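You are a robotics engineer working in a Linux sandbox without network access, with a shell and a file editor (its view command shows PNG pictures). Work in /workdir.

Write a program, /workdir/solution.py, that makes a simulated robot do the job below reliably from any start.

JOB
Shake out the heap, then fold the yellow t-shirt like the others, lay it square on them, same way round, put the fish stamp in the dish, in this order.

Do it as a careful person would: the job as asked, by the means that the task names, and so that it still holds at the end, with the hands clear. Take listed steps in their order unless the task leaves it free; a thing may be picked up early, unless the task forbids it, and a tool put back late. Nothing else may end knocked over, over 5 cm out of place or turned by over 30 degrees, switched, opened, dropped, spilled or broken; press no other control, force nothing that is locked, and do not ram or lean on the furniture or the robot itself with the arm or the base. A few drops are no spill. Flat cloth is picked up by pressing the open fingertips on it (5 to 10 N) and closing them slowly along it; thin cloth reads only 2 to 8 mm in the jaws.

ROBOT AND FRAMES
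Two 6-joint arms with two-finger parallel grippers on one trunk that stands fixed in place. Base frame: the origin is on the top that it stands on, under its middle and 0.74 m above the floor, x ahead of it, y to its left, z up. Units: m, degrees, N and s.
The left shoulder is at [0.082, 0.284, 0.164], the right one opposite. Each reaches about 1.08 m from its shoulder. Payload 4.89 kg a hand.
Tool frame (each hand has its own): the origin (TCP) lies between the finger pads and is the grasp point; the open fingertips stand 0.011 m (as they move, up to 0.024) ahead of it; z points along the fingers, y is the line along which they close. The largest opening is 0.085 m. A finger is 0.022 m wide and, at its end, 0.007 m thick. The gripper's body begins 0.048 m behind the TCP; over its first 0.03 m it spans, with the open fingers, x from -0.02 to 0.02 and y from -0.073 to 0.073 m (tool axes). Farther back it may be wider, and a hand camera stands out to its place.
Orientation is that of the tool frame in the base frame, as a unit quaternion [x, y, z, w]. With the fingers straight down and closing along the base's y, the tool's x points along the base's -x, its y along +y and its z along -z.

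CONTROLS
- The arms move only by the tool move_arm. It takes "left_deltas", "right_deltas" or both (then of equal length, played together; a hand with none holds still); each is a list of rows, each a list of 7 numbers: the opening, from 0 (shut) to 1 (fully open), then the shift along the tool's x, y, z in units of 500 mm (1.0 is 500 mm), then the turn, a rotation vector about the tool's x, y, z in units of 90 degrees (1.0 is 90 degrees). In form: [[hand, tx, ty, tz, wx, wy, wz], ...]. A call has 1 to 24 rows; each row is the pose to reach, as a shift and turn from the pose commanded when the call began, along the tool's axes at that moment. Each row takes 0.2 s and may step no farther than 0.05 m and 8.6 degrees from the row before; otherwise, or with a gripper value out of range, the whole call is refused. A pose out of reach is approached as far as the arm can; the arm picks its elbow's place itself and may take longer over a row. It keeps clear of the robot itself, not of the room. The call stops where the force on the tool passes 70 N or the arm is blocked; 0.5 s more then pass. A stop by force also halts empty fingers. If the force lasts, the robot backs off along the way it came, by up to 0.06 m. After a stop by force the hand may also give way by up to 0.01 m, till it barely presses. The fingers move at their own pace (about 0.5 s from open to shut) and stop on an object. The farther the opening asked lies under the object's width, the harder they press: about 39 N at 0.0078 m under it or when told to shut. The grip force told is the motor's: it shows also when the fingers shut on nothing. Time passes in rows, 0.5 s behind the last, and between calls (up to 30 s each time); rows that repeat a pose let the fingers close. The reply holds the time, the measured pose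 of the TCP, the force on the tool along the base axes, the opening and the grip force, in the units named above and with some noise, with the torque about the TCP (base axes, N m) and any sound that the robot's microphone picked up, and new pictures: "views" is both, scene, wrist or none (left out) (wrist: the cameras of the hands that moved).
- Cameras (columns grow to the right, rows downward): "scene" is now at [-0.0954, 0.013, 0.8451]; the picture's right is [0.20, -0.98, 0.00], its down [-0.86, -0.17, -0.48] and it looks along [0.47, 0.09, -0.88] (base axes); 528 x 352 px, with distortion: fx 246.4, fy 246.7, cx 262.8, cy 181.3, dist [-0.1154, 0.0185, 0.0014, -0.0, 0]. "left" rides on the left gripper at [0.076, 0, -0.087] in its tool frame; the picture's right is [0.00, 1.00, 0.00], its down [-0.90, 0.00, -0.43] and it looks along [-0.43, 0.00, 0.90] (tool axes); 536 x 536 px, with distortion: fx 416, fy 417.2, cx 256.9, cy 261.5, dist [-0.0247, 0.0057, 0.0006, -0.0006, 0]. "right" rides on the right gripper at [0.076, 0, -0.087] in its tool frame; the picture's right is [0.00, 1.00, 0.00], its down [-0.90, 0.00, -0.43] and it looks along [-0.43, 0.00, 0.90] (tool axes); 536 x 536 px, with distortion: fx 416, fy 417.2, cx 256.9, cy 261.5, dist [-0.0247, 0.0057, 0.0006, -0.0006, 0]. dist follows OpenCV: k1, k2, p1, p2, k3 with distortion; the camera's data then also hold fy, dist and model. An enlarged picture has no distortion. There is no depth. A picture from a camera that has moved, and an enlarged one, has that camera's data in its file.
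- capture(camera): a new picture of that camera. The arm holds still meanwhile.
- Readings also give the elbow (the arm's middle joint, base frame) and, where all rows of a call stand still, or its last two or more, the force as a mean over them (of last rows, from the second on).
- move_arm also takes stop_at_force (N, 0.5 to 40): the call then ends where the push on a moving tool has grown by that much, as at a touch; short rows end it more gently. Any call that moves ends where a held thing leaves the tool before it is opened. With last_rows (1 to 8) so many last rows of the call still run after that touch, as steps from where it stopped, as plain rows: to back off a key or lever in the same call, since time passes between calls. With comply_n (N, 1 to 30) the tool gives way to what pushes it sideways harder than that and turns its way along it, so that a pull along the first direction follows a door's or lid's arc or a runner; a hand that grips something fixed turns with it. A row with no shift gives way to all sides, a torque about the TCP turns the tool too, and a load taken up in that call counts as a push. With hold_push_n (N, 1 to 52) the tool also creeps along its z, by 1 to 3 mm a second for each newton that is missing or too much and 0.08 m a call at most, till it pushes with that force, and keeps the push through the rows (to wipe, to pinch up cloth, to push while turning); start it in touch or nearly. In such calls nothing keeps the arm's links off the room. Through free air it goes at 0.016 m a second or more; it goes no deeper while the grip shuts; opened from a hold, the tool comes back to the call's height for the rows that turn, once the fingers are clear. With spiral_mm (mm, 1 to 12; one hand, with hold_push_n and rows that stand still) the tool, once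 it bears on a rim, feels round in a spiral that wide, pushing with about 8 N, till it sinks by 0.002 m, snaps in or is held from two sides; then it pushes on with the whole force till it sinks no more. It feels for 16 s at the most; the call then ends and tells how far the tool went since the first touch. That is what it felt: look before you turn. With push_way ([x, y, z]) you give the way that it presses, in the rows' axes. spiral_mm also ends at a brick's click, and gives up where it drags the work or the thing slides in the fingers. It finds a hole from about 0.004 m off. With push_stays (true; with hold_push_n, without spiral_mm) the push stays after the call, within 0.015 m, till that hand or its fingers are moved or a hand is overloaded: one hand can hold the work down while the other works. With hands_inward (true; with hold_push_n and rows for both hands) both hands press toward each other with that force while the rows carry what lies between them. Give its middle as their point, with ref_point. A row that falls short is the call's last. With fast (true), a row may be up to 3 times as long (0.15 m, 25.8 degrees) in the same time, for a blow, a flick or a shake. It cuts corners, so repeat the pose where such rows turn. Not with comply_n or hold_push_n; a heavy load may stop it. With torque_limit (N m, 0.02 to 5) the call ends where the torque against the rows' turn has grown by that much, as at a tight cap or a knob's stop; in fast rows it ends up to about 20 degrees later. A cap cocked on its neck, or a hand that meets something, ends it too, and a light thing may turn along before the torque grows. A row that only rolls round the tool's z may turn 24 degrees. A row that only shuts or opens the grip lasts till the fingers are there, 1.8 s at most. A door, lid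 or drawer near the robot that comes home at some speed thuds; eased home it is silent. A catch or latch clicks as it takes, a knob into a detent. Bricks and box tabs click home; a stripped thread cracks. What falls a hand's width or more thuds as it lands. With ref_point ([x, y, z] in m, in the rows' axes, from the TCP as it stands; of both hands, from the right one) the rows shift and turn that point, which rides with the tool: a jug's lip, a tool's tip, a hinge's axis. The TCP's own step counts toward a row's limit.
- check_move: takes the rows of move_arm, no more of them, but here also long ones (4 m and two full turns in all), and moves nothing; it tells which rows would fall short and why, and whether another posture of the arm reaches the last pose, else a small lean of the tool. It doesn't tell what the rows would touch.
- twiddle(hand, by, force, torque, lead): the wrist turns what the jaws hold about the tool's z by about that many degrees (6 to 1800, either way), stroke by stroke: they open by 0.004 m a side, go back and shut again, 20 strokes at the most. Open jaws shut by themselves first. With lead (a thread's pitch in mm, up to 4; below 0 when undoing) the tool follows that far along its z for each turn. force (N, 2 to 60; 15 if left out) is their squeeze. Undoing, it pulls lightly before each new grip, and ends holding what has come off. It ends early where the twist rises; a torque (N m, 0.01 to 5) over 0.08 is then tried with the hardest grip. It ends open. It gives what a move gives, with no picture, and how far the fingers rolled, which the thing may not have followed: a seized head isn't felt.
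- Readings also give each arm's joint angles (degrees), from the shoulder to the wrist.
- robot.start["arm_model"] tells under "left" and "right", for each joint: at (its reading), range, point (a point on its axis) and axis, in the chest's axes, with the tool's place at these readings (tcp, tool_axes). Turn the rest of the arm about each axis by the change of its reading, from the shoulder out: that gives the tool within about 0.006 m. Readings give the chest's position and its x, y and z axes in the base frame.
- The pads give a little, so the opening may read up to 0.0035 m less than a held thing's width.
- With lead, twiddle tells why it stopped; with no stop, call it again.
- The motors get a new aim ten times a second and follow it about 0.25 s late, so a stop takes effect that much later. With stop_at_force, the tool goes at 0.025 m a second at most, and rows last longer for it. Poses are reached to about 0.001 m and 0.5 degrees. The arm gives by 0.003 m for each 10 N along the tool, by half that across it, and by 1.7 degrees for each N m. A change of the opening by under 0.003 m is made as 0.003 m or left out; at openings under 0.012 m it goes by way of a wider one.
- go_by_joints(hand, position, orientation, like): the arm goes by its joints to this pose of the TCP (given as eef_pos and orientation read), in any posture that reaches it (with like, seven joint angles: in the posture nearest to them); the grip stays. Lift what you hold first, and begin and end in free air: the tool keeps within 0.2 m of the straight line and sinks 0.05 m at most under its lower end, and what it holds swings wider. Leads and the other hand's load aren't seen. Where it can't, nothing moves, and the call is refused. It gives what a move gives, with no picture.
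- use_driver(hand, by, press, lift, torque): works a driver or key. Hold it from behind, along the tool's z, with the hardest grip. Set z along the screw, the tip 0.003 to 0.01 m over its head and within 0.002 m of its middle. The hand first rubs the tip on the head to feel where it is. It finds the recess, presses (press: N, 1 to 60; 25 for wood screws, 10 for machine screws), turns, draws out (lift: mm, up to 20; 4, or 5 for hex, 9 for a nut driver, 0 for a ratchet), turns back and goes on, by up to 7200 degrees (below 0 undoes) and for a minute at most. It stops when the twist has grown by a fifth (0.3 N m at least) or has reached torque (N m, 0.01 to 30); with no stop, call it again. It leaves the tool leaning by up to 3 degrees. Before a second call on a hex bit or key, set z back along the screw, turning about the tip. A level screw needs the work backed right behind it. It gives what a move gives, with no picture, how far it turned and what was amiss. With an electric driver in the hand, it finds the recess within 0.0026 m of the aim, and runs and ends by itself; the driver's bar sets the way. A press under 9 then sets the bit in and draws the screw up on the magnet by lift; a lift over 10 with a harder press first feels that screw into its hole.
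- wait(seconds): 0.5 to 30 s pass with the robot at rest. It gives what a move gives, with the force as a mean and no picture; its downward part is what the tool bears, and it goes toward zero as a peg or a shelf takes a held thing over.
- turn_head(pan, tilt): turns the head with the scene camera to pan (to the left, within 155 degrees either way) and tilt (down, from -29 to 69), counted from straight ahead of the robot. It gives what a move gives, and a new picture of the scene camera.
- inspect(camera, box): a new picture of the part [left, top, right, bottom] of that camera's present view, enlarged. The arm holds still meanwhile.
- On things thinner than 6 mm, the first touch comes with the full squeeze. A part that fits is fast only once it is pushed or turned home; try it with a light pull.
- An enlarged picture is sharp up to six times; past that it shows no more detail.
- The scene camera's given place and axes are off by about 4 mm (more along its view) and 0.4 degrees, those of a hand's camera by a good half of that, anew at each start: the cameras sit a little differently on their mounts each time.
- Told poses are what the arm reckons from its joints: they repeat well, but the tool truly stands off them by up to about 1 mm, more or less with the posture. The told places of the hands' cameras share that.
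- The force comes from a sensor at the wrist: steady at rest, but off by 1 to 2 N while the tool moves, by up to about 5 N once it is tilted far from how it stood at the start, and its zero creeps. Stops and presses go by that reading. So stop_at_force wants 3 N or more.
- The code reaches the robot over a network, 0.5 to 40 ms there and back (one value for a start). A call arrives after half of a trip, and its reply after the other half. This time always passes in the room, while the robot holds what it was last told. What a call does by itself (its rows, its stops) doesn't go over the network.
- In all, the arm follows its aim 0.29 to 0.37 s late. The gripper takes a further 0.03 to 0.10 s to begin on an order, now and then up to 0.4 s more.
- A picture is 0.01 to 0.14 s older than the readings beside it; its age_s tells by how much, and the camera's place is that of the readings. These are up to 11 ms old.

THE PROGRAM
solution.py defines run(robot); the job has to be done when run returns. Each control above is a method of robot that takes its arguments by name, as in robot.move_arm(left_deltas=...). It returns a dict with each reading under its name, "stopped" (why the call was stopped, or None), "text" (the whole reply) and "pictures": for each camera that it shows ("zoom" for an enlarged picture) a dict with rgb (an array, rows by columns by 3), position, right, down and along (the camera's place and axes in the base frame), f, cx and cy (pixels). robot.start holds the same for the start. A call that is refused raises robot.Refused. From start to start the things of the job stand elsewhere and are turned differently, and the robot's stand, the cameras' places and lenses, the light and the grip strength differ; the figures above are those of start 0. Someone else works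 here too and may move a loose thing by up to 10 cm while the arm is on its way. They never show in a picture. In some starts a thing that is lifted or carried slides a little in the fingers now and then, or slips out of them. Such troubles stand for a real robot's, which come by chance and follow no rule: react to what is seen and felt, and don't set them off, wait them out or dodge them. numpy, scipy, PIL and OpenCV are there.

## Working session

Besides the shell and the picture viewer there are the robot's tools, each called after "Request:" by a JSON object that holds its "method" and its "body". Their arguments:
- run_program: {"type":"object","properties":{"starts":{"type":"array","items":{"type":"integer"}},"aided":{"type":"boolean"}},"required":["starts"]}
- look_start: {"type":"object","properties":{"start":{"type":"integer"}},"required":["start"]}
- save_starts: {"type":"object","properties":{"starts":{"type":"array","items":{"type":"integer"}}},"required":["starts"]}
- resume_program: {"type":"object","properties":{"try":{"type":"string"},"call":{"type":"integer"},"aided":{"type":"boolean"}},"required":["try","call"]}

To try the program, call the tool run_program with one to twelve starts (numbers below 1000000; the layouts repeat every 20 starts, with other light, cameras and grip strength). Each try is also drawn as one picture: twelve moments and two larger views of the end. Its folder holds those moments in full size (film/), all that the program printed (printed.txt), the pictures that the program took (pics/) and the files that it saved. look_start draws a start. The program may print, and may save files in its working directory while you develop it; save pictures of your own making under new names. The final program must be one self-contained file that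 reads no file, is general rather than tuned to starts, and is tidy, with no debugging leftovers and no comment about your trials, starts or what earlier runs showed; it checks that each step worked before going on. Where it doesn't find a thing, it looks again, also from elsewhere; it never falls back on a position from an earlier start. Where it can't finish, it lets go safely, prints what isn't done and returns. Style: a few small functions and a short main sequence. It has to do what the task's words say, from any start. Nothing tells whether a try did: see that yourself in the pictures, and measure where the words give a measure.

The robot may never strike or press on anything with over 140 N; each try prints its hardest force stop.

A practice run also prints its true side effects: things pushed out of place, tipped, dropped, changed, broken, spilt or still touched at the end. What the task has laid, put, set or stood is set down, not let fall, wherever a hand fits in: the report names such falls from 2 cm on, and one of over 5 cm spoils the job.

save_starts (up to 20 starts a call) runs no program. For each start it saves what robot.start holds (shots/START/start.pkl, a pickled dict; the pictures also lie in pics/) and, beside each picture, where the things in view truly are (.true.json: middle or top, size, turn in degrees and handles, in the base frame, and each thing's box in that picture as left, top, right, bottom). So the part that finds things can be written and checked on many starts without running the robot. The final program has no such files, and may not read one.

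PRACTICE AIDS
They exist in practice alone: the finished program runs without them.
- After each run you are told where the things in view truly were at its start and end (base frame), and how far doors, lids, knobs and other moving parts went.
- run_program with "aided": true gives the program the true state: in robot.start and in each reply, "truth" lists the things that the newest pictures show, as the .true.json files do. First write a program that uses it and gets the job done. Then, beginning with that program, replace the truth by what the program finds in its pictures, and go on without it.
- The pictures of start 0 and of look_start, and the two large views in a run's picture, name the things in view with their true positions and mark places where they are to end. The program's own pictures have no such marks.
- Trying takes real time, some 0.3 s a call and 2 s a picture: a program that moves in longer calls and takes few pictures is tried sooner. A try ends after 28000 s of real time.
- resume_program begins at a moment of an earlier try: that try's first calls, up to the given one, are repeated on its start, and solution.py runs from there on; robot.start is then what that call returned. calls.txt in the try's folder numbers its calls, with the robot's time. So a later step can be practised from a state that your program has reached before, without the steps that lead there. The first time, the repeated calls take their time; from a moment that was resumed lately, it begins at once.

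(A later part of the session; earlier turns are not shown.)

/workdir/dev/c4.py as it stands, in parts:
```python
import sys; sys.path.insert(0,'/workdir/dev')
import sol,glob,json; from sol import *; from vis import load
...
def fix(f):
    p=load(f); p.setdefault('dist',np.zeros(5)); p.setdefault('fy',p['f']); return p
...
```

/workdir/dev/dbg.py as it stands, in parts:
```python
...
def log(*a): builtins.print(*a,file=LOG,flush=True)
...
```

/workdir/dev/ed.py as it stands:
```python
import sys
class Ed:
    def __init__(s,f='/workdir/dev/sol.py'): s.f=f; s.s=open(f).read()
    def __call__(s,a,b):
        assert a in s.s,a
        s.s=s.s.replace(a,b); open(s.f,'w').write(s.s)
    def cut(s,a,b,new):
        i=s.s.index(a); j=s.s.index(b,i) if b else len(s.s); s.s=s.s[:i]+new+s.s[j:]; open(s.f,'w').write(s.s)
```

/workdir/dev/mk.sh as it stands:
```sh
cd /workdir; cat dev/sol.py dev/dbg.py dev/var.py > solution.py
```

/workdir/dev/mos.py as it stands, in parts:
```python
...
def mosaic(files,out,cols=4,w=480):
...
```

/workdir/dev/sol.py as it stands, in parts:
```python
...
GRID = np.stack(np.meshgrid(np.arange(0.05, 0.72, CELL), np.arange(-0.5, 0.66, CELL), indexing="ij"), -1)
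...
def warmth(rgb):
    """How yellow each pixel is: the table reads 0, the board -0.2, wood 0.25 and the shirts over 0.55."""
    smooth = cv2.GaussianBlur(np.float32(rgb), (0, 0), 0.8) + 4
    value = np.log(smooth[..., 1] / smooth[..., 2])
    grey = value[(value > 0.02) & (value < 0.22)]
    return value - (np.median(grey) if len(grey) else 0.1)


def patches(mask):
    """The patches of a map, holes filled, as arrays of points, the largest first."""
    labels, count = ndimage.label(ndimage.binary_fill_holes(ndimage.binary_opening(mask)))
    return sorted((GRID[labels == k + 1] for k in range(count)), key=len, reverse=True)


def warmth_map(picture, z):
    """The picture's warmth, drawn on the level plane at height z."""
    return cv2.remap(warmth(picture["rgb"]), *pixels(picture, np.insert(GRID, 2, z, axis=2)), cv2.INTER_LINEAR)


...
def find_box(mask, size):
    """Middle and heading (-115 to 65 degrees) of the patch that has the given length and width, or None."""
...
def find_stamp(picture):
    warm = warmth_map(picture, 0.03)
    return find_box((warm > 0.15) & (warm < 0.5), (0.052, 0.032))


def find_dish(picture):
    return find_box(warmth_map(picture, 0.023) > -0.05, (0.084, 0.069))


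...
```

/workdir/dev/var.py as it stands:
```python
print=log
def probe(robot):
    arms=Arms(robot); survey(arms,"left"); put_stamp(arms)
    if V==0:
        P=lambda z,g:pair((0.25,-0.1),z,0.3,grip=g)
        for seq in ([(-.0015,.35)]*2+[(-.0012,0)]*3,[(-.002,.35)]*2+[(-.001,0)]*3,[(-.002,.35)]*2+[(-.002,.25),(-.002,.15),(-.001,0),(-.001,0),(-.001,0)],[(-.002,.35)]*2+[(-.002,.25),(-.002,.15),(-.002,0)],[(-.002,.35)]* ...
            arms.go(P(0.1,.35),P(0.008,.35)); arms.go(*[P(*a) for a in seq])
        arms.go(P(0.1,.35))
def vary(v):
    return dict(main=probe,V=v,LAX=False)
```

Request:
{"method": "run_program", "body": {"starts": [0,1,2,3,8,9,10,11,12,14,17,18], "aided": true}}

```text
start 0: the program ran to its end; ended at 9 s after 10 calls; force stops 0; side effects: none; picture: runs/012_start0/film.png
truly, at the start (base frame, m): yellow t-shirt middle [0.433, -0.096, 0.032], its own corners (two of the hem, then the upper outer ends) [[0.354, -0.1, 0.001], [0.426, -0.091, 0.001], [0.482, -0.194, 0.001], [0.378, -0.019, 0.001]], the middle of its top edge [0.517, -0.118, 0.005], 21% lying open; fish stamp middle [0.276, 0.21, 0.023], turned 90.0 degrees; dish top [0.416, 0.21, 0.013], turned 90.0 degrees; folded yellow t-shirt middle [0.371, 0.415, 0.04], turned 91.0 degrees; folded yellow t-shirt middle [0.361, 0.411, 0.019], turned 89.0 degrees; dish middle [0.416, 0.21, 0.017], turned 90.0 degrees; shirt board middle [0.366, 0.345, 0.005], turned 90.0 degrees
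truly, at the end (base frame, m): yellow t-shirt middle [0.433, -0.096, 0.032], its own corners (two of the hem, then the upper outer ends) [[0.354, -0.1, 0.001], [0.426, -0.091, 0.001], [0.482, -0.194, 0.001], [0.378, -0.019, 0.001]], the middle of its top edge [0.517, -0.118, 0.005], 21% lying open; fish stamp middle [0.276, 0.21, 0.023], turned 90.0 degrees; dish top [0.416, 0.21, 0.013], turned 90.0 degrees; dish middle [0.416, 0.21, 0.017], turned 90.0 degrees; folded yellow t-shirt middle [0.371, 0.415, 0.04], turned 91.0 degrees; shirt board middle [0.366, 0.345, 0.005], turned 90.0 degrees; folded yellow t-shirt middle [0.361, 0.411, 0.019], turned 89.0 degrees

start 1: the program ran to its end; ended at 8 s after 10 calls; force stops 0; side effects: none; picture: runs/012_start1/film.png
truly, at the start (base frame, m): yellow t-shirt middle [0.433, -0.096, 0.032], its own corners (two of the hem, then the upper outer ends) [[0.354, -0.1, 0.001], [0.426, -0.091, 0.001], [0.482, -0.194, 0.001], [0.378, -0.019, 0.001]], the middle of its top edge [0.517, -0.118, 0.005], 21% lying open; fish stamp middle [0.272, 0.213, 0.023], turned 94.0 degrees; dish top [0.412, 0.222, 0.013], turned 94.0 degrees; dish middle [0.412, 0.222, 0.017], turned 94.0 degrees; folded yellow t-shirt middle [0.353, 0.423, 0.04], turned 95.0 degrees; shirt board middle [0.353, 0.354, 0.005], turned 94.0 degrees; folded yellow t-shirt middle [0.341, 0.416, 0.019], turned 93.0 degrees
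truly, at the end (base frame, m): yellow t-shirt middle [0.433, -0.096, 0.032], its own corners (two of the hem, then the upper outer ends) [[0.354, -0.1, 0.001], [0.426, -0.091, 0.001], [0.482, -0.194, 0.001], [0.378, -0.019, 0.001]], the middle of its top edge [0.517, -0.118, 0.005], 21% lying open; fish stamp middle [0.272, 0.213, 0.023], turned 94.0 degrees; dish top [0.412, 0.222, 0.013], turned 94.0 degrees; dish middle [0.412, 0.222, 0.017], turned 94.0 degrees; folded yellow t-shirt middle [0.353, 0.423, 0.04], turned 95.0 degrees; shirt board middle [0.353, 0.354, 0.005], turned 94.0 degrees; folded yellow t-shirt middle [0.341, 0.416, 0.019], turned 93.0 degrees

start 2: the program ran to its end; ended at 9 s after 10 calls; force stops 0; side effects: none; picture: runs/012_start2/film.png
truly, at the start (base frame, m): yellow t-shirt middle [0.427, -0.114, 0.032], its own corners (two of the hem, then the upper outer ends) [[0.506, -0.11, 0.001], [0.434, -0.119, 0.001], [0.378, -0.016, 0.001], [0.482, -0.191, 0.001]], the middle of its top edge [0.343, -0.092, 0.005], 20% lying open; fish stamp middle [0.265, 0.221, 0.023], turned 96.0 degrees; dish top [0.404, 0.235, 0.013], turned 96.0 degrees; dish middle [0.404, 0.235, 0.017], turned 96.0 degrees; shirt board middle [0.341, 0.364, 0.005], turned 96.0 degrees
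truly, at the end (base frame, m): yellow t-shirt middle [0.427, -0.114, 0.032], its own corners (two of the hem, then the upper outer ends) [[0.506, -0.11, 0.001], [0.434, -0.119, 0.001], [0.378, -0.016, 0.001], [0.482, -0.191, 0.001]], the middle of its top edge [0.343, -0.092, 0.005], 20% lying open; fish stamp middle [0.265, 0.221, 0.023], turned 96.0 degrees; dish top [0.404, 0.235, 0.013], turned 96.0 degrees; dish middle [0.404, 0.235, 0.017], turned 96.0 degrees; folded yellow t-shirt middle [0.339, 0.434, 0.04], turned 97.0 degrees; shirt board middle [0.341, 0.364, 0.005], turned 96.0 degrees; folded yellow t-shirt middle [0.327, 0.425, 0.019], turned 94.0 degrees

start 3: the program ran to its end; ended at 9 s after 10 calls; force stops 0; side effects: none; picture: runs/012_start3/film.png
truly, at the start (base frame, m): yellow t-shirt middle [0.427, -0.114, 0.032], its own corners (two of the hem, then the upper outer ends) [[0.506, -0.11, 0.001], [0.434, -0.119, 0.001], [0.378, -0.016, 0.001], [0.482, -0.191, 0.001]], the middle of its top edge [0.343, -0.092, 0.005], 20% lying open; fish stamp middle [0.211, 0.265, 0.023], turned 72.0 degrees; dish top [0.344, 0.221, 0.013], turned 72.0 degrees; dish middle [0.344, 0.221, 0.017], turned 72.0 degrees; folded yellow t-shirt middle [0.365, 0.43, 0.04], turned 73.0 degrees; shirt board middle [0.339, 0.365, 0.005], turned 72.0 degrees; folded yellow t-shirt middle [0.356, 0.428, 0.019], turned 70.0 degrees
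truly, at the end (base frame, m): yellow t-shirt middle [0.427, -0.114, 0.032], its own corners (two of the hem, then the upper outer ends) [[0.506, -0.11, 0.001], [0.434, -0.119, 0.001], [0.378, -0.016, 0.001], [0.482, -0.191, 0.001]], the middle of its top edge [0.343, -0.092, 0.005], 20% lying open; fish stamp middle [0.211, 0.265, 0.023], turned 72.0 degrees; dish top [0.344, 0.221, 0.013], turned 72.0 degrees; dish middle [0.344, 0.221, 0.017], turned 72.0 degrees; folded yellow t-shirt middle [0.365, 0.43, 0.04], turned 73.0 degrees; shirt board middle [0.339, 0.365, 0.005], turned 72.0 degrees; folded yellow t-shirt middle [0.356, 0.428, 0.019], turned 70.0 degrees

start 8: the program ran to its end; ended at 9 s after 10 calls; force stops 0; side effects: none; picture: runs/012_start8/film.png
truly, at the start (base frame, m): yellow t-shirt middle [0.433, -0.096, 0.032], its own corners (two of the hem, then the upper outer ends) [[0.354, -0.1, 0.001], [0.426, -0.091, 0.001], [0.482, -0.194, 0.001], [0.378, -0.019, 0.001]], the middle of its top edge [0.517, -0.118, 0.005], 21% lying open; fish stamp middle [0.308, 0.229, 0.023], turned 89.0 degrees; dish top [0.448, 0.227, 0.013], turned 89.0 degrees; folded yellow t-shirt middle [0.406, 0.432, 0.04], turned 90.0 degrees; folded yellow t-shirt middle [0.396, 0.429, 0.019], turned 88.0 degrees; dish middle [0.448, 0.227, 0.017], turned 89.0 degrees; shirt board middle [0.4, 0.363, 0.005], turned 89.0 degrees
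truly, at the end (base frame, m): yellow t-shirt middle [0.433, -0.096, 0.032], its own corners (two of the hem, then the upper outer ends) [[0.354, -0.1, 0.001], [0.426, -0.091, 0.001], [0.482, -0.194, 0.001], [0.378, -0.019, 0.001]], the middle of its top edge [0.517, -0.118, 0.005], 21% lying open; fish stamp middle [0.308, 0.229, 0.023], turned 89.0 degrees; dish top [0.448, 0.227, 0.013], turned 89.0 degrees; dish middle [0.448, 0.227, 0.017], turned 89.0 degrees; folded yellow t-shirt middle [0.406, 0.432, 0.04], turned 90.0 degrees; shirt board middle [0.4, 0.363, 0.005], turned 89.0 degrees; folded yellow t-shirt middle [0.396, 0.429, 0.019], turned 88.0 degrees

start 9: the program ran to its end; ended at 9 s after 10 calls; force stops 0; side effects: none; picture: runs/012_start9/film.png
truly, at the start (base frame, m): yellow t-shirt middle [0.427, -0.114, 0.032], its own corners (two of the hem, then the upper outer ends) [[0.506, -0.11, 0.001], [0.434, -0.119, 0.001], [0.378, -0.016, 0.001], [0.482, -0.191, 0.001]], the middle of its top edge [0.343, -0.092, 0.005], 20% lying open; fish stamp middle [0.265, 0.252, 0.023], turned 82.0 degrees; dish top [0.404, 0.232, 0.013], turned 82.0 degrees; dish middle [0.404, 0.232, 0.017], turned 82.0 degrees; shirt board middle [0.373, 0.373, 0.005], turned 82.0 degrees; folded yellow t-shirt middle [0.388, 0.441, 0.04], turned 83.0 degrees; folded yellow t-shirt middle [0.378, 0.445, 0.019], turned 81.0 degrees
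truly, at the end (base frame, m): yellow t-shirt middle [0.427, -0.114, 0.032], its own corners (two of the hem, then the upper outer ends) [[0.506, -0.11, 0.001], [0.434, -0.119, 0.001], [0.378, -0.016, 0.001], [0.482, -0.191, 0.001]], the middle of its top edge [0.343, -0.092, 0.005], 20% lying open; fish stamp middle [0.265, 0.252, 0.023], turned 82.0 degrees; dish top [0.404, 0.232, 0.013], turned 82.0 degrees; dish middle [0.404, 0.232, 0.017], turned 82.0 degrees; shirt board middle [0.373, 0.373, 0.005], turned 82.0 degrees; folded yellow t-shirt middle [0.388, 0.441, 0.04], turned 83.0 degrees; folded yellow t-shirt middle [0.378, 0.445, 0.019], turned 81.0 degrees

start 10: the program ran to its end; ended at 8 s after 10 calls; force stops 0; side effects: none; picture: runs/012_start10/film.png
truly, at the start (base frame, m): yellow t-shirt middle [0.433, -0.096, 0.032], its own corners (two of the hem, then the upper outer ends) [[0.354, -0.1, 0.001], [0.426, -0.091, 0.001], [0.482, -0.194, 0.001], [0.378, -0.019, 0.001]], the middle of its top edge [0.517, -0.118, 0.005], 21% lying open; fish stamp middle [0.267, 0.206, 0.023], turned 91.0 degrees; dish top [0.407, 0.209, 0.013], turned 91.0 degrees; dish middle [0.407, 0.209, 0.017], turned 91.0 degrees; folded yellow t-shirt middle [0.358, 0.413, 0.04], turned 93.0 degrees; shirt board middle [0.354, 0.343, 0.005], turned 91.0 degrees; folded yellow t-shirt middle [0.347, 0.408, 0.019], turned 90.0 degrees
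truly, at the end (base frame, m): yellow t-shirt middle [0.433, -0.096, 0.032], its own corners (two of the hem, then the upper outer ends) [[0.354, -0.1, 0.001], [0.426, -0.091, 0.001], [0.482, -0.194, 0.001], [0.378, -0.019, 0.001]], the middle of its top edge [0.517, -0.118, 0.005], 21% lying open; fish stamp middle [0.267, 0.206, 0.023], turned 91.0 degrees; dish top [0.407, 0.209, 0.013], turned 91.0 degrees; dish middle [0.407, 0.209, 0.017], turned 91.0 degrees; folded yellow t-shirt middle [0.358, 0.413, 0.04], turned 93.0 degrees; shirt board middle [0.354, 0.343, 0.005], turned 91.0 degrees; folded yellow t-shirt middle [0.347, 0.408, 0.019], turned 90.0 degrees

start 11: the program ran to its end; ended at 9 s after 10 calls; force stops 0; side effects: none; picture: runs/012_start11/film.png
truly, at the start (base frame, m): yellow t-shirt middle [0.433, -0.096, 0.032], its own corners (two of the hem, then the upper outer ends) [[0.354, -0.1, 0.001], [0.426, -0.091, 0.001], [0.482, -0.194, 0.001], [0.378, -0.019, 0.001]], the middle of its top edge [0.517, -0.118, 0.005], 21% lying open; fish stamp middle [0.265, 0.202, 0.023], turned 93.0 degrees; dish top [0.405, 0.209, 0.013], turned 93.0 degrees; dish middle [0.405, 0.209, 0.017], turned 93.0 degrees; folded yellow t-shirt middle [0.35, 0.411, 0.04], turned 94.0 degrees; shirt board middle [0.348, 0.342, 0.005], turned 93.0 degrees; folded yellow t-shirt middle [0.338, 0.405, 0.019], turned 92.0 degrees
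truly, at the end (base frame, m): yellow t-shirt middle [0.433, -0.096, 0.032], its own corners (two of the hem, then the upper outer ends) [[0.354, -0.1, 0.001], [0.426, -0.091, 0.001], [0.482, -0.194, 0.001], [0.378, -0.019, 0.001]], the middle of its top edge [0.517, -0.118, 0.005], 21% lying open; fish stamp middle [0.265, 0.202, 0.023], turned 93.0 degrees; dish top [0.405, 0.209, 0.013], turned 93.0 degrees; dish middle [0.405, 0.209, 0.017], turned 93.0 degrees; folded yellow t-shirt middle [0.35, 0.411, 0.04], turned 94.0 degrees; shirt board middle [0.348, 0.342, 0.005], turned 93.0 degrees; folded yellow t-shirt middle [0.338, 0.405, 0.019], turned 92.0 degrees

start 12: the program ran to its end; ended at 9 s after 10 calls; force stops 0; side effects: none; picture: runs/012_start12/film.png
truly, at the start (base frame, m): yellow t-shirt middle [0.433, -0.096, 0.032], its own corners (two of the hem, then the upper outer ends) [[0.354, -0.1, 0.001], [0.426, -0.091, 0.001], [0.482, -0.194, 0.001], [0.378, -0.019, 0.001]], the middle of its top edge [0.517, -0.118, 0.005], 21% lying open; fish stamp middle [0.305, 0.204, 0.023], turned 100.0 degrees; dish top [0.443, 0.227, 0.013], turned 100.0 degrees; dish middle [0.443, 0.227, 0.017], turned 100.0 degrees; folded yellow t-shirt middle [0.364, 0.421, 0.04], turned 101.0 degrees; shirt board middle [0.371, 0.352, 0.005], turned 100.0 degrees; folded yellow t-shirt middle [0.354, 0.409, 0.019], turned 98.0 degrees
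truly, at the end (base frame, m): yellow t-shirt middle [0.433, -0.096, 0.032], its own corners (two of the hem, then the upper outer ends) [[0.354, -0.1, 0.001], [0.426, -0.091, 0.001], [0.482, -0.194, 0.001], [0.378, -0.019, 0.001]], the middle of its top edge [0.517, -0.118, 0.005], 21% lying open; fish stamp middle [0.305, 0.204, 0.023], turned 100.0 degrees; dish top [0.443, 0.227, 0.013], turned 100.0 degrees; dish middle [0.443, 0.227, 0.017], turned 100.0 degrees; folded yellow t-shirt middle [0.364, 0.421, 0.04], turned 101.0 degrees; shirt board middle [0.371, 0.352, 0.005], turned 100.0 degrees; folded yellow t-shirt middle [0.354, 0.409, 0.019], turned 98.0 degrees

start 14: the program ran to its end; ended at 9 s after 10 calls; force stops 0; side effects: none; picture: runs/012_start14/film.png
truly, at the start (base frame, m): yellow t-shirt middle [0.433, -0.096, 0.032], its own corners (two of the hem, then the upper outer ends) [[0.354, -0.1, 0.001], [0.426, -0.091, 0.001], [0.482, -0.194, 0.001], [0.378, -0.019, 0.001]], the middle of its top edge [0.517, -0.118, 0.005], 21% lying open; fish stamp middle [0.221, 0.22, 0.023], turned 83.0 degrees; dish top [0.36, 0.204, 0.013], turned 83.0 degrees; folded yellow t-shirt middle [0.339, 0.412, 0.04], turned 85.0 degrees; dish middle [0.36, 0.204, 0.017], turned 83.0 degrees; shirt board middle [0.326, 0.343, 0.005], turned 83.0 degrees; folded yellow t-shirt middle [0.329, 0.414, 0.019], turned 82.0 degrees
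truly, at the end (base frame, m): yellow t-shirt middle [0.433, -0.096, 0.032], its own corners (two of the hem, then the upper outer ends) [[0.354, -0.1, 0.001], [0.426, -0.091, 0.001], [0.482, -0.194, 0.001], [0.378, -0.019, 0.001]], the middle of its top edge [0.517, -0.118, 0.005], 21% lying open; fish stamp middle [0.221, 0.22, 0.023], turned 83.0 degrees; dish top [0.36, 0.204, 0.013], turned 83.0 degrees; dish middle [0.36, 0.204, 0.017], turned 83.0 degrees; folded yellow t-shirt middle [0.339, 0.412, 0.04], turned 85.0 degrees; shirt board middle [0.326, 0.343, 0.005], turned 83.0 degrees; folded yellow t-shirt middle [0.329, 0.414, 0.019], turned 82.0 degrees

start 17: the program ran to its end; ended at 9 s after 10 calls; force stops 0; side effects: none; picture: runs/012_start17/film.png
truly, at the start (base frame, m): yellow t-shirt middle [0.427, -0.114, 0.032], its own corners (two of the hem, then the upper outer ends) [[0.506, -0.11, 0.001], [0.434, -0.119, 0.001], [0.378, -0.016, 0.001], [0.482, -0.191, 0.001]], the middle of its top edge [0.343, -0.092, 0.005], 20% lying open; fish stamp middle [0.237, 0.259, 0.023], turned 79.0 degrees; dish top [0.375, 0.232, 0.013], turned 79.0 degrees; dish middle [0.375, 0.232, 0.017], turned 79.0 degrees; folded yellow t-shirt middle [0.37, 0.442, 0.04], turned 80.0 degrees; shirt board middle [0.351, 0.374, 0.005], turned 79.0 degrees
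truly, at the end (base frame, m): yellow t-shirt middle [0.427, -0.114, 0.032], its own corners (two of the hem, then the upper outer ends) [[0.506, -0.11, 0.001], [0.434, -0.119, 0.001], [0.378, -0.016, 0.001], [0.482, -0.191, 0.001]], the middle of its top edge [0.343, -0.092, 0.005], 20% lying open; fish stamp middle [0.237, 0.259, 0.023], turned 79.0 degrees; dish top [0.375, 0.232, 0.013], turned 79.0 degrees; dish middle [0.375, 0.232, 0.017], turned 79.0 degrees; folded yellow t-shirt middle [0.37, 0.442, 0.04], turned 80.0 degrees; shirt board middle [0.351, 0.374, 0.005], turned 79.0 degrees; folded yellow t-shirt middle [0.36, 0.444, 0.019], turned 78.0 degrees

start 18: the program ran to its end; ended at 9 s after 10 calls; force stops 0; side effects: none; picture: runs/012_start18/film.png
truly, at the start (base frame, m): yellow t-shirt middle [0.427, -0.114, 0.032], its own corners (two of the hem, then the upper outer ends) [[0.506, -0.11, 0.001], [0.434, -0.119, 0.001], [0.378, -0.016, 0.001], [0.482, -0.191, 0.001]], the middle of its top edge [0.343, -0.092, 0.005], 20% lying open; fish stamp middle [0.211, 0.255, 0.023], turned 76.0 degrees; dish top [0.347, 0.221, 0.013], turned 76.0 degrees; dish middle [0.347, 0.221, 0.017], turned 76.0 degrees; folded yellow t-shirt middle [0.353, 0.43, 0.04], turned 77.0 degrees; shirt board middle [0.331, 0.364, 0.005], turned 76.0 degrees; folded yellow t-shirt middle [0.344, 0.431, 0.019], turned 74.0 degrees
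truly, at the end (base frame, m): yellow t-shirt middle [0.427, -0.114, 0.032], its own corners (two of the hem, then the upper outer ends) [[0.506, -0.11, 0.001], [0.434, -0.119, 0.001], [0.378, -0.016, 0.001], [0.482, -0.191, 0.001]], the middle of its top edge [0.343, -0.092, 0.005], 20% lying open; fish stamp middle [0.211, 0.255, 0.023], turned 76.0 degrees; dish top [0.347, 0.221, 0.013], turned 76.0 degrees; dish middle [0.347, 0.221, 0.017], turned 76.0 degrees; folded yellow t-shirt middle [0.353, 0.43, 0.04], turned 77.0 degrees; shirt board middle [0.331, 0.364, 0.005], turned 76.0 degrees; folded yellow t-shirt middle [0.344, 0.431, 0.019], turned 74.0 degrees
```

```bash
cd /workdir; sed 's/TRUE.*//' runs/012_start0/log.txt | cut -c1-170
```

```text
VAR 0 {'V': 0, 'LAX': False}
1 probe/survey  t2.3 r3 |[0.3679, 0.3807, 0.4229] F[1.2, -0.5, -0.6] g85.1/0 |[0.4268, -0.0996, 0.4926] F[0.2, 0.3, 0.3] g85.1/0 
2 probe/survey capture tNone r5 
3 probe/put_stamp/find_stamp_and_dish  t4.3 r7 |[0.3787, 0.2007, 0.292] F[0.6, -0.7, -0.3] g85.1/0 |[0.4269, -0.0998, 0.4925] F[0.1, 0.6, 0.2] g85.1/0 
4 probe/put_stamp/find_stamp_and_dish capture tNone r8 
5 probe/put_stamp/find_stamp_and_dish  t5.7 r10 |[0.3286, 0.1406, 0.2921] F[1.0, -0.2, -0.3] g85.1/0 |[0.4269, -0.0997, 0.4925] F[0.4, 0.3, 0.1] g85.1/0 
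6 probe/put_stamp/find_stamp_and_dish capture tNone r12 
7 probe/put_stamp/find_stamp_and_dish  t7.3 r14 |[0.449, 0.1603, 0.2921] F[0.2, -0.9, -0.2] g85.1/0 |[0.427, -0.0998, 0.4926] F[0.4, 0.2, 0.0] g85.1/0 
8 probe/put_stamp/find_stamp_and_dish capture tNone r16 
9 probe/put_stamp/find_stamp_and_dish  t8.9 r18 |[0.3788, 0.2705, 0.2927] F[0.6, -1.4, 0.2] g85.1/0 |[0.4268, -0.0996, 0.4925] F[0.3, 0.5, 0.1] g85.1/0 
10 probe/put_stamp/find_stamp_and_dish capture tNone r20 
!! EXC Traceback (most recent call last):
  File "solution.py", line 478, in run
    try: main(Spy(robot))
         ~~~~^^^^^^^^^^^^
  File "solution.py", line 482, in probe
    arms=Arms(robot); survey(arms,"left"); put_stamp(arms)
                                           ~~~~~~~~~^^^^^^
  File "solution.py", line 436, in put_stamp
    stamp, dish = find_stamp_and_dish(arms)
                  ~~~~~~~~~~~~~~~~~~~^^^^^^
  File "solution.py", line 408, in find_stamp_and_dish
    raise Failed("the stamp or the dish is not in view")
<run_path>.Failed: the stamp or the dish is not in view
```

```bash
cd /workdir/dev && cat > /tmp/s3.py <<'E'
import sys; sys.path.insert(0,'/workdir/dev')
from c4 import *; from mos import mosaic; from vis import top
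ims=[]
for d in sorted(glob.glob('/workdir/runs/012_*'))[:12:3]:
  for f in sorted(glob.glob(d+'/pics/*_left.png'))[2:3]:
    p=fix(f); w=warmth_map(p,0.03)
    print(f[-22:],find_stamp(p),find_dish(p),[np.round(cv2.minAreaRect(np.float32(q))[1],3) for q in patches((w>0.15)&(w<0.5))[:4]],[np.round(cv2.minAreaRect(np.float32(q))[1],3) for q in patches(w>-0.05)[:4]])
E
python3 /tmp/s3.py
```

```text
art0/pics/004_left.png (array([0.276, 0.208], dtype=float32), np.float32(-90.0)) None [array([0.38 , 0.068]), array([0.032, 0.048]), array([0.044, 0.026]), array([0.007, 0.031])] [array([1.16 , 0.668])]
rt11/pics/004_left.png (array([0.266, 0.201], dtype=float32), np.float32(-90.0)) None [array([0.386, 0.068]), array([0.032, 0.05 ]), array([0.026, 0.042]), array([0.007, 0.026])] [array([1.16 , 0.668])]
rt17/pics/004_left.png (array([0.24 , 0.259], dtype=float32), np.float32(-101.30997)) None [array([0.36 , 0.072]), array([0.051, 0.035]), array([0.018, 0.025]), array([0.016, 0.014])] [array([1.16 , 0.668])]
art3/pics/004_left.png (array([0.212, 0.264], dtype=float32), np.float32(-108.43497)) None [array([0.382, 0.072]), array([0.049, 0.037]), array([0.044, 0.027]), array([0.016, 0.006])] [array([1.16 , 0.668])]
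```

```bash
cd /workdir/dev && python3 - <<'E'
from ed import *; rep=Ed()
rep('''    labels, count = ndimage.label(ndimage.binary_fill_holes(ndimage.binary_opening(mask)))
    return sorted((GRID[labels == k + 1] for k in range(count)), key=len, reverse=True)''','''    labels = ndimage.label(ndimage.binary_opening(mask))[0]
    large = np.flatnonzero(np.bincount(labels[labels > 0]) > 100)
    return sorted((GRID[ndimage.binary_fill_holes(labels == k)] for k in large), key=len, reverse=True)''')
E
cat >> /tmp/s3.py <<'E'
    ims+=[np.hstack([top(p,0.03,(0.65,0.1301),(0.44,-0.0199),0.002,False),cv2.applyColorMap(np.uint8(np.clip((w[40:300,240:470][::-1,::-1]+0.3)*300,0,255)),cv2.COLORMAP_JET)])]
mosaic(ims,'/workdir/pics/m.png',2,560)
E
python3 /tmp/s3.py | cut -c1-200
```

```text
art0/pics/004_left.png (array([0.276, 0.208], dtype=float32), np.float32(-90.0)) (array([0.414, 0.208], dtype=float32), np.float32(-2.2025833)) [array([0.38 , 0.068]), array([0.032, 0.048]), array([0.
rt11/pics/004_left.png (array([0.266, 0.201], dtype=float32), np.float32(-90.0)) (array([0.404, 0.207], dtype=float32), np.float32(2.4895477)) [array([0.386, 0.068]), array([0.032, 0.05 ]), array([0.0
rt17/pics/004_left.png (array([0.24 , 0.259], dtype=float32), np.float32(-101.30997)) (array([0.374, 0.233], dtype=float32), np.float32(-11.309891)) [array([0.36 , 0.072]), array([0.051, 0.035])] [arr
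art3/pics/004_left.png (array([0.212, 0.264], dtype=float32), np.float32(-108.43497)) (array([0.342, 0.222], dtype=float32), np.float32(-17.744652)) [array([0.382, 0.072]), array([0.049, 0.037]), arra
```

View /workdir/pics/m.png

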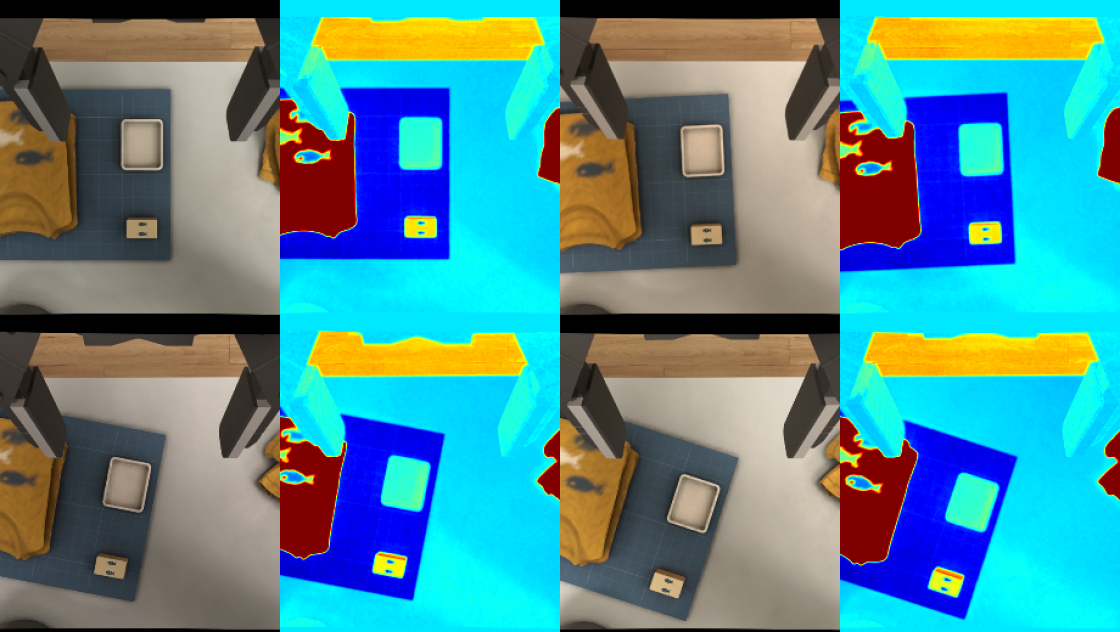

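```bash
cd /workdir/dev && python3 - <<'E'
from ed import *; rep=Ed()
rep('''    return find_box((warm > 0.15) & (warm < 0.5), (0.052, 0.032))''','''    shirts = ndimage.binary_fill_holes(ndimage.binary_closing(warm > 0.5, iterations=10))
    return find_box((warm > 0.15) & ~ndimage.binary_dilation(shirts), (0.05, 0.033))''')
E
sh mk.sh; python3 /tmp/s3.py | cut -c1-160
```

```text
art0/pics/004_left.png (array([0.276, 0.208], dtype=float32), np.float32(-90.0)) (array([0.414, 0.208], dtype=float32), np.float32(-2.2025833)) [array([0.38 , 0
rt11/pics/004_left.png (array([0.266, 0.201], dtype=float32), np.float32(-90.0)) (array([0.404, 0.207], dtype=float32), np.float32(2.4895477)) [array([0.386, 0.
rt17/pics/004_left.png (array([0.24 , 0.259], dtype=float32), np.float32(-101.30997)) (array([0.374, 0.233], dtype=float32), np.float32(-11.309891)) [array([0.3
art3/pics/004_left.png (array([0.212, 0.264], dtype=float32), np.float32(-108.43497)) (array([0.342, 0.222], dtype=float32), np.float32(-17.744652)) [array([0.3
```

Request:
{"method": "run_program", "body": {"starts": [0,3,8,14], "aided": true}}

```text
start 0: the program ran to its end; ended at 33 s after 19 calls; force stops 1, the hardest at 70 N; side effects: none; picture: runs/013_start0/film.png
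truly, at the start (base frame, m): yellow t-shirt middle [0.433, -0.096, 0.032], its own corners (two of the hem, then the upper outer ends) [[0.354, -0.1, 0.001], [0.426, -0.091, 0.001], [0.482, -0.194, 0.001], [0.378, -0.019, 0.001]], the middle of its top edge [0.517, -0.118, 0.005], 21% lying open; fish stamp middle [0.276, 0.21, 0.023], turned 90.0 degrees; dish top [0.416, 0.21, 0.013], turned 90.0 degrees; folded yellow t-shirt middle [0.371, 0.415, 0.04], turned 91.0 degrees; folded yellow t-shirt middle [0.361, 0.411, 0.019], turned 89.0 degrees; dish middle [0.416, 0.21, 0.017], turned 90.0 degrees; shirt board middle [0.366, 0.345, 0.005], turned 90.0 degrees
truly, at the end (base frame, m): yellow t-shirt middle [0.433, -0.096, 0.032], its own corners (two of the hem, then the upper outer ends) [[0.354, -0.1, 0.001], [0.426, -0.091, 0.001], [0.482, -0.194, 0.001], [0.378, -0.019, 0.001]], the middle of its top edge [0.517, -0.118, 0.005], 21% lying open; fish stamp middle [0.416, 0.208, 0.027], turned -180.0 degrees; dish top [0.416, 0.21, 0.013], turned 90.0 degrees; dish middle [0.416, 0.21, 0.017], turned 90.0 degrees; shirt board middle [0.366, 0.345, 0.005], turned 90.0 degrees; folded yellow t-shirt middle [0.361, 0.411, 0.019], turned 89.0 degrees; folded yellow t-shirt middle [0.371, 0.415, 0.04], turned 91.0 degrees

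start 3: the program ran to its end; ended at 47 s after 27 calls; force stops 0; side effects: none; picture: runs/013_start3/film.png
truly, at the start (base frame, m): yellow t-shirt middle [0.427, -0.114, 0.032], its own corners (two of the hem, then the upper outer ends) [[0.506, -0.11, 0.001], [0.434, -0.119, 0.001], [0.378, -0.016, 0.001], [0.482, -0.191, 0.001]], the middle of its top edge [0.343, -0.092, 0.005], 20% lying open; fish stamp middle [0.211, 0.265, 0.023], turned 72.0 degrees; dish top [0.344, 0.221, 0.013], turned 72.0 degrees; dish middle [0.344, 0.221, 0.017], turned 72.0 degrees; folded yellow t-shirt middle [0.365, 0.43, 0.04], turned 73.0 degrees; shirt board middle [0.339, 0.365, 0.005], turned 72.0 degrees; folded yellow t-shirt middle [0.356, 0.428, 0.019], turned 70.0 degrees
truly, at the end (base frame, m): yellow t-shirt middle [0.427, -0.114, 0.032], its own corners (two of the hem, then the upper outer ends) [[0.506, -0.11, 0.001], [0.434, -0.119, 0.001], [0.378, -0.016, 0.001], [0.482, -0.191, 0.001]], the middle of its top edge [0.343, -0.092, 0.005], 20% lying open; fish stamp middle [0.211, 0.265, 0.023], turned 72.0 degrees; dish top [0.344, 0.221, 0.013], turned 72.0 degrees; dish middle [0.344, 0.221, 0.017], turned 72.0 degrees; shirt board middle [0.339, 0.365, 0.005], turned 72.0 degrees; folded yellow t-shirt middle [0.365, 0.43, 0.04], turned 73.0 degrees; folded yellow t-shirt middle [0.356, 0.428, 0.019], turned 70.0 degrees

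start 8: the program ran to its end; ended at 23 s after 15 calls; force stops 0; side effects: none; picture: runs/013_start8/film.png
truly, at the start (base frame, m): yellow t-shirt middle [0.433, -0.096, 0.032], its own corners (two of the hem, then the upper outer ends) [[0.354, -0.1, 0.001], [0.426, -0.091, 0.001], [0.482, -0.194, 0.001], [0.378, -0.019, 0.001]], the middle of its top edge [0.517, -0.118, 0.005], 21% lying open; fish stamp middle [0.308, 0.229, 0.023], turned 89.0 degrees; dish top [0.448, 0.227, 0.013], turned 89.0 degrees; folded yellow t-shirt middle [0.406, 0.432, 0.04], turned 90.0 degrees; folded yellow t-shirt middle [0.396, 0.429, 0.019], turned 88.0 degrees; dish middle [0.448, 0.227, 0.017], turned 89.0 degrees; shirt board middle [0.4, 0.363, 0.005], turned 89.0 degrees
truly, at the end (base frame, m): yellow t-shirt middle [0.433, -0.096, 0.032], its own corners (two of the hem, then the upper outer ends) [[0.354, -0.1, 0.001], [0.426, -0.091, 0.001], [0.482, -0.194, 0.001], [0.378, -0.019, 0.001]], the middle of its top edge [0.517, -0.118, 0.005], 21% lying open; fish stamp middle [0.445, 0.225, 0.027], turned 180.0 degrees; dish top [0.448, 0.227, 0.013], turned 89.0 degrees; dish middle [0.448, 0.227, 0.017], turned 89.0 degrees; shirt board middle [0.4, 0.363, 0.005], turned 89.0 degrees; folded yellow t-shirt middle [0.406, 0.432, 0.04], turned 90.0 degrees; folded yellow t-shirt middle [0.396, 0.429, 0.019], turned 88.0 degrees

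start 14: the program ran to its end; ended at 33 s after 20 calls; force stops 0; side effects: none; picture: runs/013_start14/film.png
truly, at the start (base frame, m): yellow t-shirt middle [0.433, -0.096, 0.032], its own corners (two of the hem, then the upper outer ends) [[0.354, -0.1, 0.001], [0.426, -0.091, 0.001], [0.482, -0.194, 0.001], [0.378, -0.019, 0.001]], the middle of its top edge [0.517, -0.118, 0.005], 21% lying open; fish stamp middle [0.221, 0.22, 0.023], turned 83.0 degrees; dish top [0.36, 0.204, 0.013], turned 83.0 degrees; folded yellow t-shirt middle [0.339, 0.412, 0.04], turned 85.0 degrees; dish middle [0.36, 0.204, 0.017], turned 83.0 degrees; shirt board middle [0.326, 0.343, 0.005], turned 83.0 degrees; folded yellow t-shirt middle [0.329, 0.414, 0.019], turned 82.0 degrees
truly, at the end (base frame, m): yellow t-shirt middle [0.433, -0.096, 0.032], its own corners (two of the hem, then the upper outer ends) [[0.354, -0.1, 0.001], [0.426, -0.091, 0.001], [0.482, -0.194, 0.001], [0.378, -0.019, 0.001]], the middle of its top edge [0.517, -0.118, 0.005], 21% lying open; fish stamp middle [0.361, 0.202, 0.027], turned 173.0 degrees; dish top [0.362, 0.203, 0.013], turned 83.0 degrees; dish middle [0.362, 0.203, 0.017], turned 83.0 degrees; shirt board middle [0.326, 0.343, 0.005], turned 83.0 degrees; folded yellow t-shirt middle [0.339, 0.412, 0.04], turned 85.0 degrees; folded yellow t-shirt middle [0.329, 0.414, 0.019], turned 82.0 degrees
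```

```bash
cd /workdir; sed 's/TRUE.*//; s/probe.//' runs/013_start0/log.txt | cut -d'|' -f1,2 | cut -c1-170; for k in 3 8 14; do grep -v "^[0-9]" runs/013_start$k/log.txt | cut -c1-200; done
```

```text
VAR 0 {'V': 0, 'LAX': False}
1 survey  t2.3 r3 |[0.3681, 0.38, 0.4227] F[1.1, -0.7, -0.6] g85.1/0 
2 survey capture tNone r4 
3 put_stamp/find_stamp_and_dish  t4.3 r6 |[0.3786, 0.2003, 0.292] F[0.8, -0.1, -0.1] g85.1/0 
4 put_stamp/find_stamp_and_dish capture tNone r7 
NOTE (array([0.27599996, 0.20899998], dtype=float32), np.float32(-90.0)) (array([0.41499996, 0.20799997], dtype=float32), np.float32(0.0))
5 put_stamp/move_stamp  t8.0 r12 |[0.2761, 0.1963, 0.1] F[-0.5, 0.7, -0.6] g61.6/0 
6 put_stamp/move_stamp capture tNone r13 
7 put_stamp/move_stamp  t8.9 r15 |[0.2749, 0.198, 0.0718] F[-0.6, 0.7, -0.4] g61.6/0 
8 put_stamp/move_stamp  t11.0 r18 |[0.2748, 0.1978, 0.0392] F[-0.1, 1.2, -0.8] g61.6/0 
9 put_stamp/move_stamp  t12.9 r22 |[0.2748, 0.1982, 0.0389] F[-0.5, 1.2, -0.7] g30.1/39 
10 put_stamp/move_stamp  t16.7 r29 |[0.428, 0.208, 0.0701] F[0.8, -0.6, -0.5] g30.1/38 
11 put_stamp/move_stamp  t19.6 r36 |[0.4285, 0.2082, 0.0428] F[0.8, -0.8, 1.6] g30.1/39 
12 put_stamp/move_stamp  t20.7 r37 |[0.4285, 0.2082, 0.0428] F[0.9, -0.7, 0.8] g39.6/0 
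13 put_stamp/move_stamp  t21.8 r39 |[0.4275, 0.208, 0.1196] F[1.0, -1.0, -0.4] g39.6/0 
14 put_stamp/find_stamp_and_dish  t23.5 r42 |[0.3778, 0.2007, 0.2924] F[1.4, -0.1, -0.6] g85.1/0 
15 put_stamp/find_stamp_and_dish capture tNone r43 
NOTE (array([0.41500002, 0.206     ], dtype=float32), np.float32(0.0)) (array([0.41500002, 0.208     ], dtype=float32), np.float32(0.0))
16  t27.6 r48 |[0.2495, 0.05, 0.0322] F[0.3, -0.3, 0.2] g30.1/0 
17  t30.3 r53 |[0.2496, 0.0502, 0.0238] F[-0.6, 1.0, 5.0] g0.0/30 
18  t32.2 r55 |[0.2498, 0.0503, 0.032] F[-0.1, 0.1, 0.6] g29.5/0 
19  t33.4 r57 |[0.2489, 0.0508, 0.0238] F[0.3, 0.0, 0.1] g0.0/31 
!! EXC 
                                      ~~~~~~~^^^^^^^^^^^^^^^^^^^^^^^
  File "solution.py", line 106, in go
    self.play({h: [join(parts) for join, parts in zip((np.vstack, Rot.concatenate, np.vstack), zip(*legs[h]))]
    ~~~~~~~~~^^^^^^^^^^^^^^^^^^^^^^^^^^^^^^^^^^^^^^^^^^^^^^^^^^^^^^^^^^^^^^^^^^^^^^^^^^^^^^^^^^^^^^^^^^^^^^^^^
               for h in hands}, options)
               ^^^^^^^^^^^^^^^^^^^^^^^^^
  File "solution.py", line 125, in play
    raise Failed(self.state["stopped"] or "a pose was out of reach")
<run_path>.Failed: stopped in row 4 (left hand): the force on the tool passed its limit at 70 N (the readings are from after the stop); the commanded pose is now the meas

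VAR 3 {'V': 3, 'LAX': False}
NOTE (array([0.21220003, 0.2646    ], dtype=float32), np.float32(-108.43494)) (array([0.34250003, 0.2225    ], dtype=float32), np.float32(-18.434929))
the stamp has been moved
NOTE (array([0.21220003, 0.2646    ], dtype=float32), np.float32(-108.43494)) (array([0.34249997, 0.22250003], dtype=float32), np.float32(-18.434944))
the stamp has been moved
NOTE (array([0.21220003, 0.2646    ], dtype=float32), np.float32(-108.43494)) (array([0.3424    , 0.22220004], dtype=float32), np.float32(-18.43489))
the stamp has been moved
NOTE (array([0.21220003, 0.2646    ], dtype=float32), np.float32(-108.43494)) (array([0.3422    , 0.22259998], dtype=float32), np.float32(-18.434937))
the stamp has been moved
NOTE (array([0.21220003, 0.2646    ], dtype=float32), np.float32(-108.43494)) (array([0.34220004, 0.22260001], dtype=float32), np.float32(-18.434929))
the stamp has been moved
VAR 8 {'V': 8, 'LAX': False}
NOTE (array([0.30499995, 0.229     ], dtype=float32), np.float32(-90.0)) (array([0.44300002, 0.22599998], dtype=float32), np.float32(0.0))
NOTE (array([0.44 , 0.225], dtype=float32), np.float32(0.0)) (array([0.444     , 0.22599998], dtype=float32), np.float32(0.0))
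VAR 14 {'V': 14, 'LAX': False}
NOTE (array([0.224314  , 0.21766895], dtype=float32), np.float32(-96.709854)) (array([0.36150774, 0.2020616 ], dtype=float32), np.float32(-7.1249313))
the stamp has been moved
NOTE (array([0.2864629 , 0.22747159], dtype=float32), np.float32(-97.594635)) (array([0.36113852, 0.2021077 ], dtype=float32), np.float32(-7.1249695))
NOTE (array([0.36172003, 0.20004001], dtype=float32), np.float32(-8.130112)) (array([0.36262777, 0.20177373], dtype=float32), np.float32(-6.581932))
```

```bash
cd /workdir/dev && cat > /tmp/s3.py <<'E'
import sys; sys.path.insert(0,'/workdir/dev')
from c4 import *; from mos import mosaic; from vis import top
ims=[]
for d in sorted(glob.glob('/workdir/runs/013_*')):
  for f in sorted(glob.glob(d+'/pics/*_left.png'))[3:4]:
    p=fix(f); w=warmth_map(p,0.03)
    print(f[-22:],find_stamp(p),[np.round(cv2.minAreaRect(np.float32(q))[1],3) for q in patches((w>0.15)&(w<0.5))[:4]])
    ims+=[np.vstack([p['rgb'][...,::-1],cv2.applyColorMap(np.uint8(np.clip((warmth(p['rgb'])+0.3)*300,0,255)),cv2.COLORMAP_JET)])]
mosaic(ims,'/workdir/pics/m.png',4,260)
E
python3 /tmp/s3.py | cut -c1-200
```

```text
art0/pics/007_left.png (array([0.275, 0.211], dtype=float32), np.float32(-90.0)) [array([0.05, 0.03])]
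rt14/pics/007_left.png (array([0.282, 0.23 ], dtype=float32), np.float32(-98.13013)) [array([0.05 , 0.035])]
art3/pics/007_left.png None [array([0.021, 0.029]), array([0.024, 0.027])]
art8/pics/007_left.png (array([0.309, 0.231], dtype=float32), np.float32(-90.0)) [array([0.05, 0.03])]
```

View /workdir/pics/m.png

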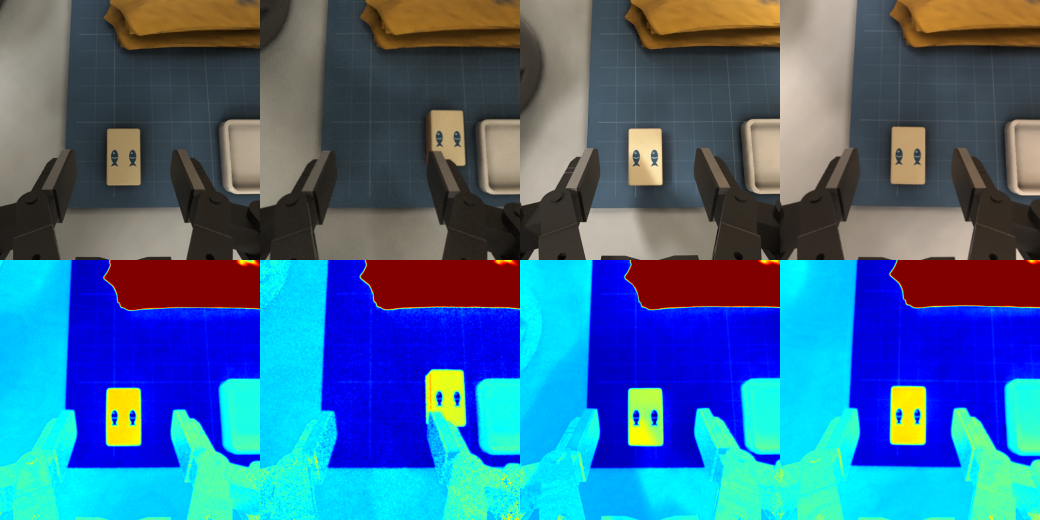

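```bash
cd /workdir && for r in 010 011; do for k in 1 3 4 7; do echo -n "$r/$k: "; python3 - <<E
import re
o=[]
for l in open('runs/${r}_start$k/log.txt'):
    g=re.findall(r' g([\d.]+/\d+)',l)
    if g and float(g[0].split('/')[0])<12: o.append(g)
    elif g and o and o[-1]!=['|','|']: o.append(['|','|'])
print('L',' '.join(x[0] for x in o)); print('       R',' '.join(x[1] for x in o))
E
done; done
```

```text
010/1: L 3.9/21 3.9/21 3.7/21 3.7/21 3.7/21 3.7/21 3.7/20 | 2.3/21 2.3/21 2.3/21 2.3/21 2.3/21 2.3/21 | 2.1/21 2.1/21 | 2.1/21 2.1/21 | 2.8/21 2.8/21 | 3.2/21 2.8/21 2.8/20 |
       R 3.7/21 3.7/20 3.7/21 3.7/21 3.7/21 3.7/20 3.2/21 | 2.1/21 2.1/21 2.1/21 2.1/21 2.1/20 2.1/20 | 3.2/2 2.1/21 | 5.3/3 2.3/21 | 2.1/21 2.1/21 | 3.2/21 2.8/21 2.8/20 |
010/3: L 3.3/35 3.3/36 3.3/36 3.3/36 3.3/36 3.3/36 3.3/36 | 1.5/36 1.5/36 1.5/36 1.5/36 1.5/36 1.5/36 | 1.9/36 1.9/36 | 1.9/36 1.9/36 | 3.0/36 3.0/36 | 4.1/36 4.1/36 3.7/36 |
       R 3.3/36 3.3/36 3.3/36 3.3/36 3.3/36 3.3/36 3.0/36 | 1.5/36 1.5/36 1.5/36 1.5/36 1.5/36 1.5/36 | 2.2/4 1.9/36 | 3.0/36 3.0/36 | 1.9/36 1.9/36 | 4.8/36 4.4/36 4.1/36 |
010/4: L 5.1/24 5.1/25 4.8/24 4.8/24 4.8/24 4.8/24 4.8/23 | 2.6/39 2.6/39 2.6/39 2.6/39 2.6/39 2.6/39 | 1.9/39 1.9/39 | 4.8/4 2.9/38 | 1.9/39
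       R 2.6/39 2.6/39 2.6/38 2.6/39 2.6/39 2.6/39 2.6/39 | 1.6/39 1.6/40 1.6/39 1.6/39 1.6/38 1.6/38 | 1.9/14 1.9/14 | 4.8/4 2.9/39 | 0.0/30
010/7: L 3.2/23 3.2/23 3.2/23 3.2/23 3.2/22 3.2/23 3.2/23 | 1.9/23 1.9/22 1.9/23 1.9/22 1.9/23 1.9/23 | 2.4/22 2.4/23 | 1.9/23 1.9/23 | 2.9/23 2.4/23 | 3.5/23 2.9/22 2.9/22 |
       R 3.5/23 3.5/23 3.2/22 3.2/23 3.2/23 3.2/23 3.2/22 | 1.9/23 1.9/23 1.9/23 1.9/22 1.6/23 1.6/23 | 2.4/4 1.6/23 | 2.4/23 1.9/23 | 1.6/24 0.8/22 | 2.9/23 1.9/23 1.9/23 |
011/1: L 3.9/21 3.7/21 3.7/21 3.7/20 3.7/21
       R 5.3/4 4.8/2 0.0/17 0.0/18 0.0/17
011/3: L 3.3/9 3.3/8 3.3/8 3.3/8 3.3/8 3.3/8 | 1.5/36 1.5/36 1.5/36 1.5/36 1.5/36 1.5/36 | 3.0/7 3.0/6 | 3.0/7 3.0/7 3.0/6 | 5.2/6 1.9/36 | 8.1/23 5.9/16 4.8/36 |
       R 5.6/8 4.8/6 4.8/6 4.8/5 4.8/5 4.4/4 | 1.5/36 1.5/35 1.5/36 1.5/36 1.5/36 1.5/36 | 3.0/10 3.0/9 | 3.0/5 3.0/4 1.9/36 | 4.4/8 4.4/8 | 1.9/36 1.9/36 1.9/36 |
011/4: L 6.7/7 3.8/39 3.8/39 3.8/39 3.8/39 3.8/39 | 2.6/39 2.6/39 2.6/39 2.6/39 1.9/39 1.9/39 | 3.2/12 2.9/10 | 2.9/12 2.9/12 2.9/12 | 4.5/5 2.9/39 | 4.8/39 4.5/39 4.5/39 |
       R 3.8/8 3.8/7 3.8/7 3.8/8 3.8/8 3.5/6 | 1.9/39 1.9/38 1.9/39 1.9/39 1.9/38 1.9/38 | 3.2/9 3.2/8 | 3.8/12 3.8/13 3.5/12 | 4.5/8 3.8/6 | 3.5/38 3.2/39 3.2/39 |
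011/7: L 6.4/5 3.5/23 3.5/23 3.5/22 3.5/23 3.5/23 | 1.9/21 1.9/21 1.9/21 1.9/22 1.9/22 1.9/21 | 3.2/4 3.2/3 | 4.5/4 4.5/4 2.4/23 | 6.7/6 6.4/5 | 7.7/16 4.8/24 4.8/23 |
       R 6.7/4 3.2/23 3.2/23 3.2/23 3.2/23 3.2/22 | 1.9/20 1.9/20 1.6/20 1.6/21 1.6/21 1.6/20 | 4.8/4 2.4/22 | 4.5/5 4.5/5 1.9/22 | 5.6/4 2.9/23 | 3.2/9 2.9/8 2.9/9 |
```

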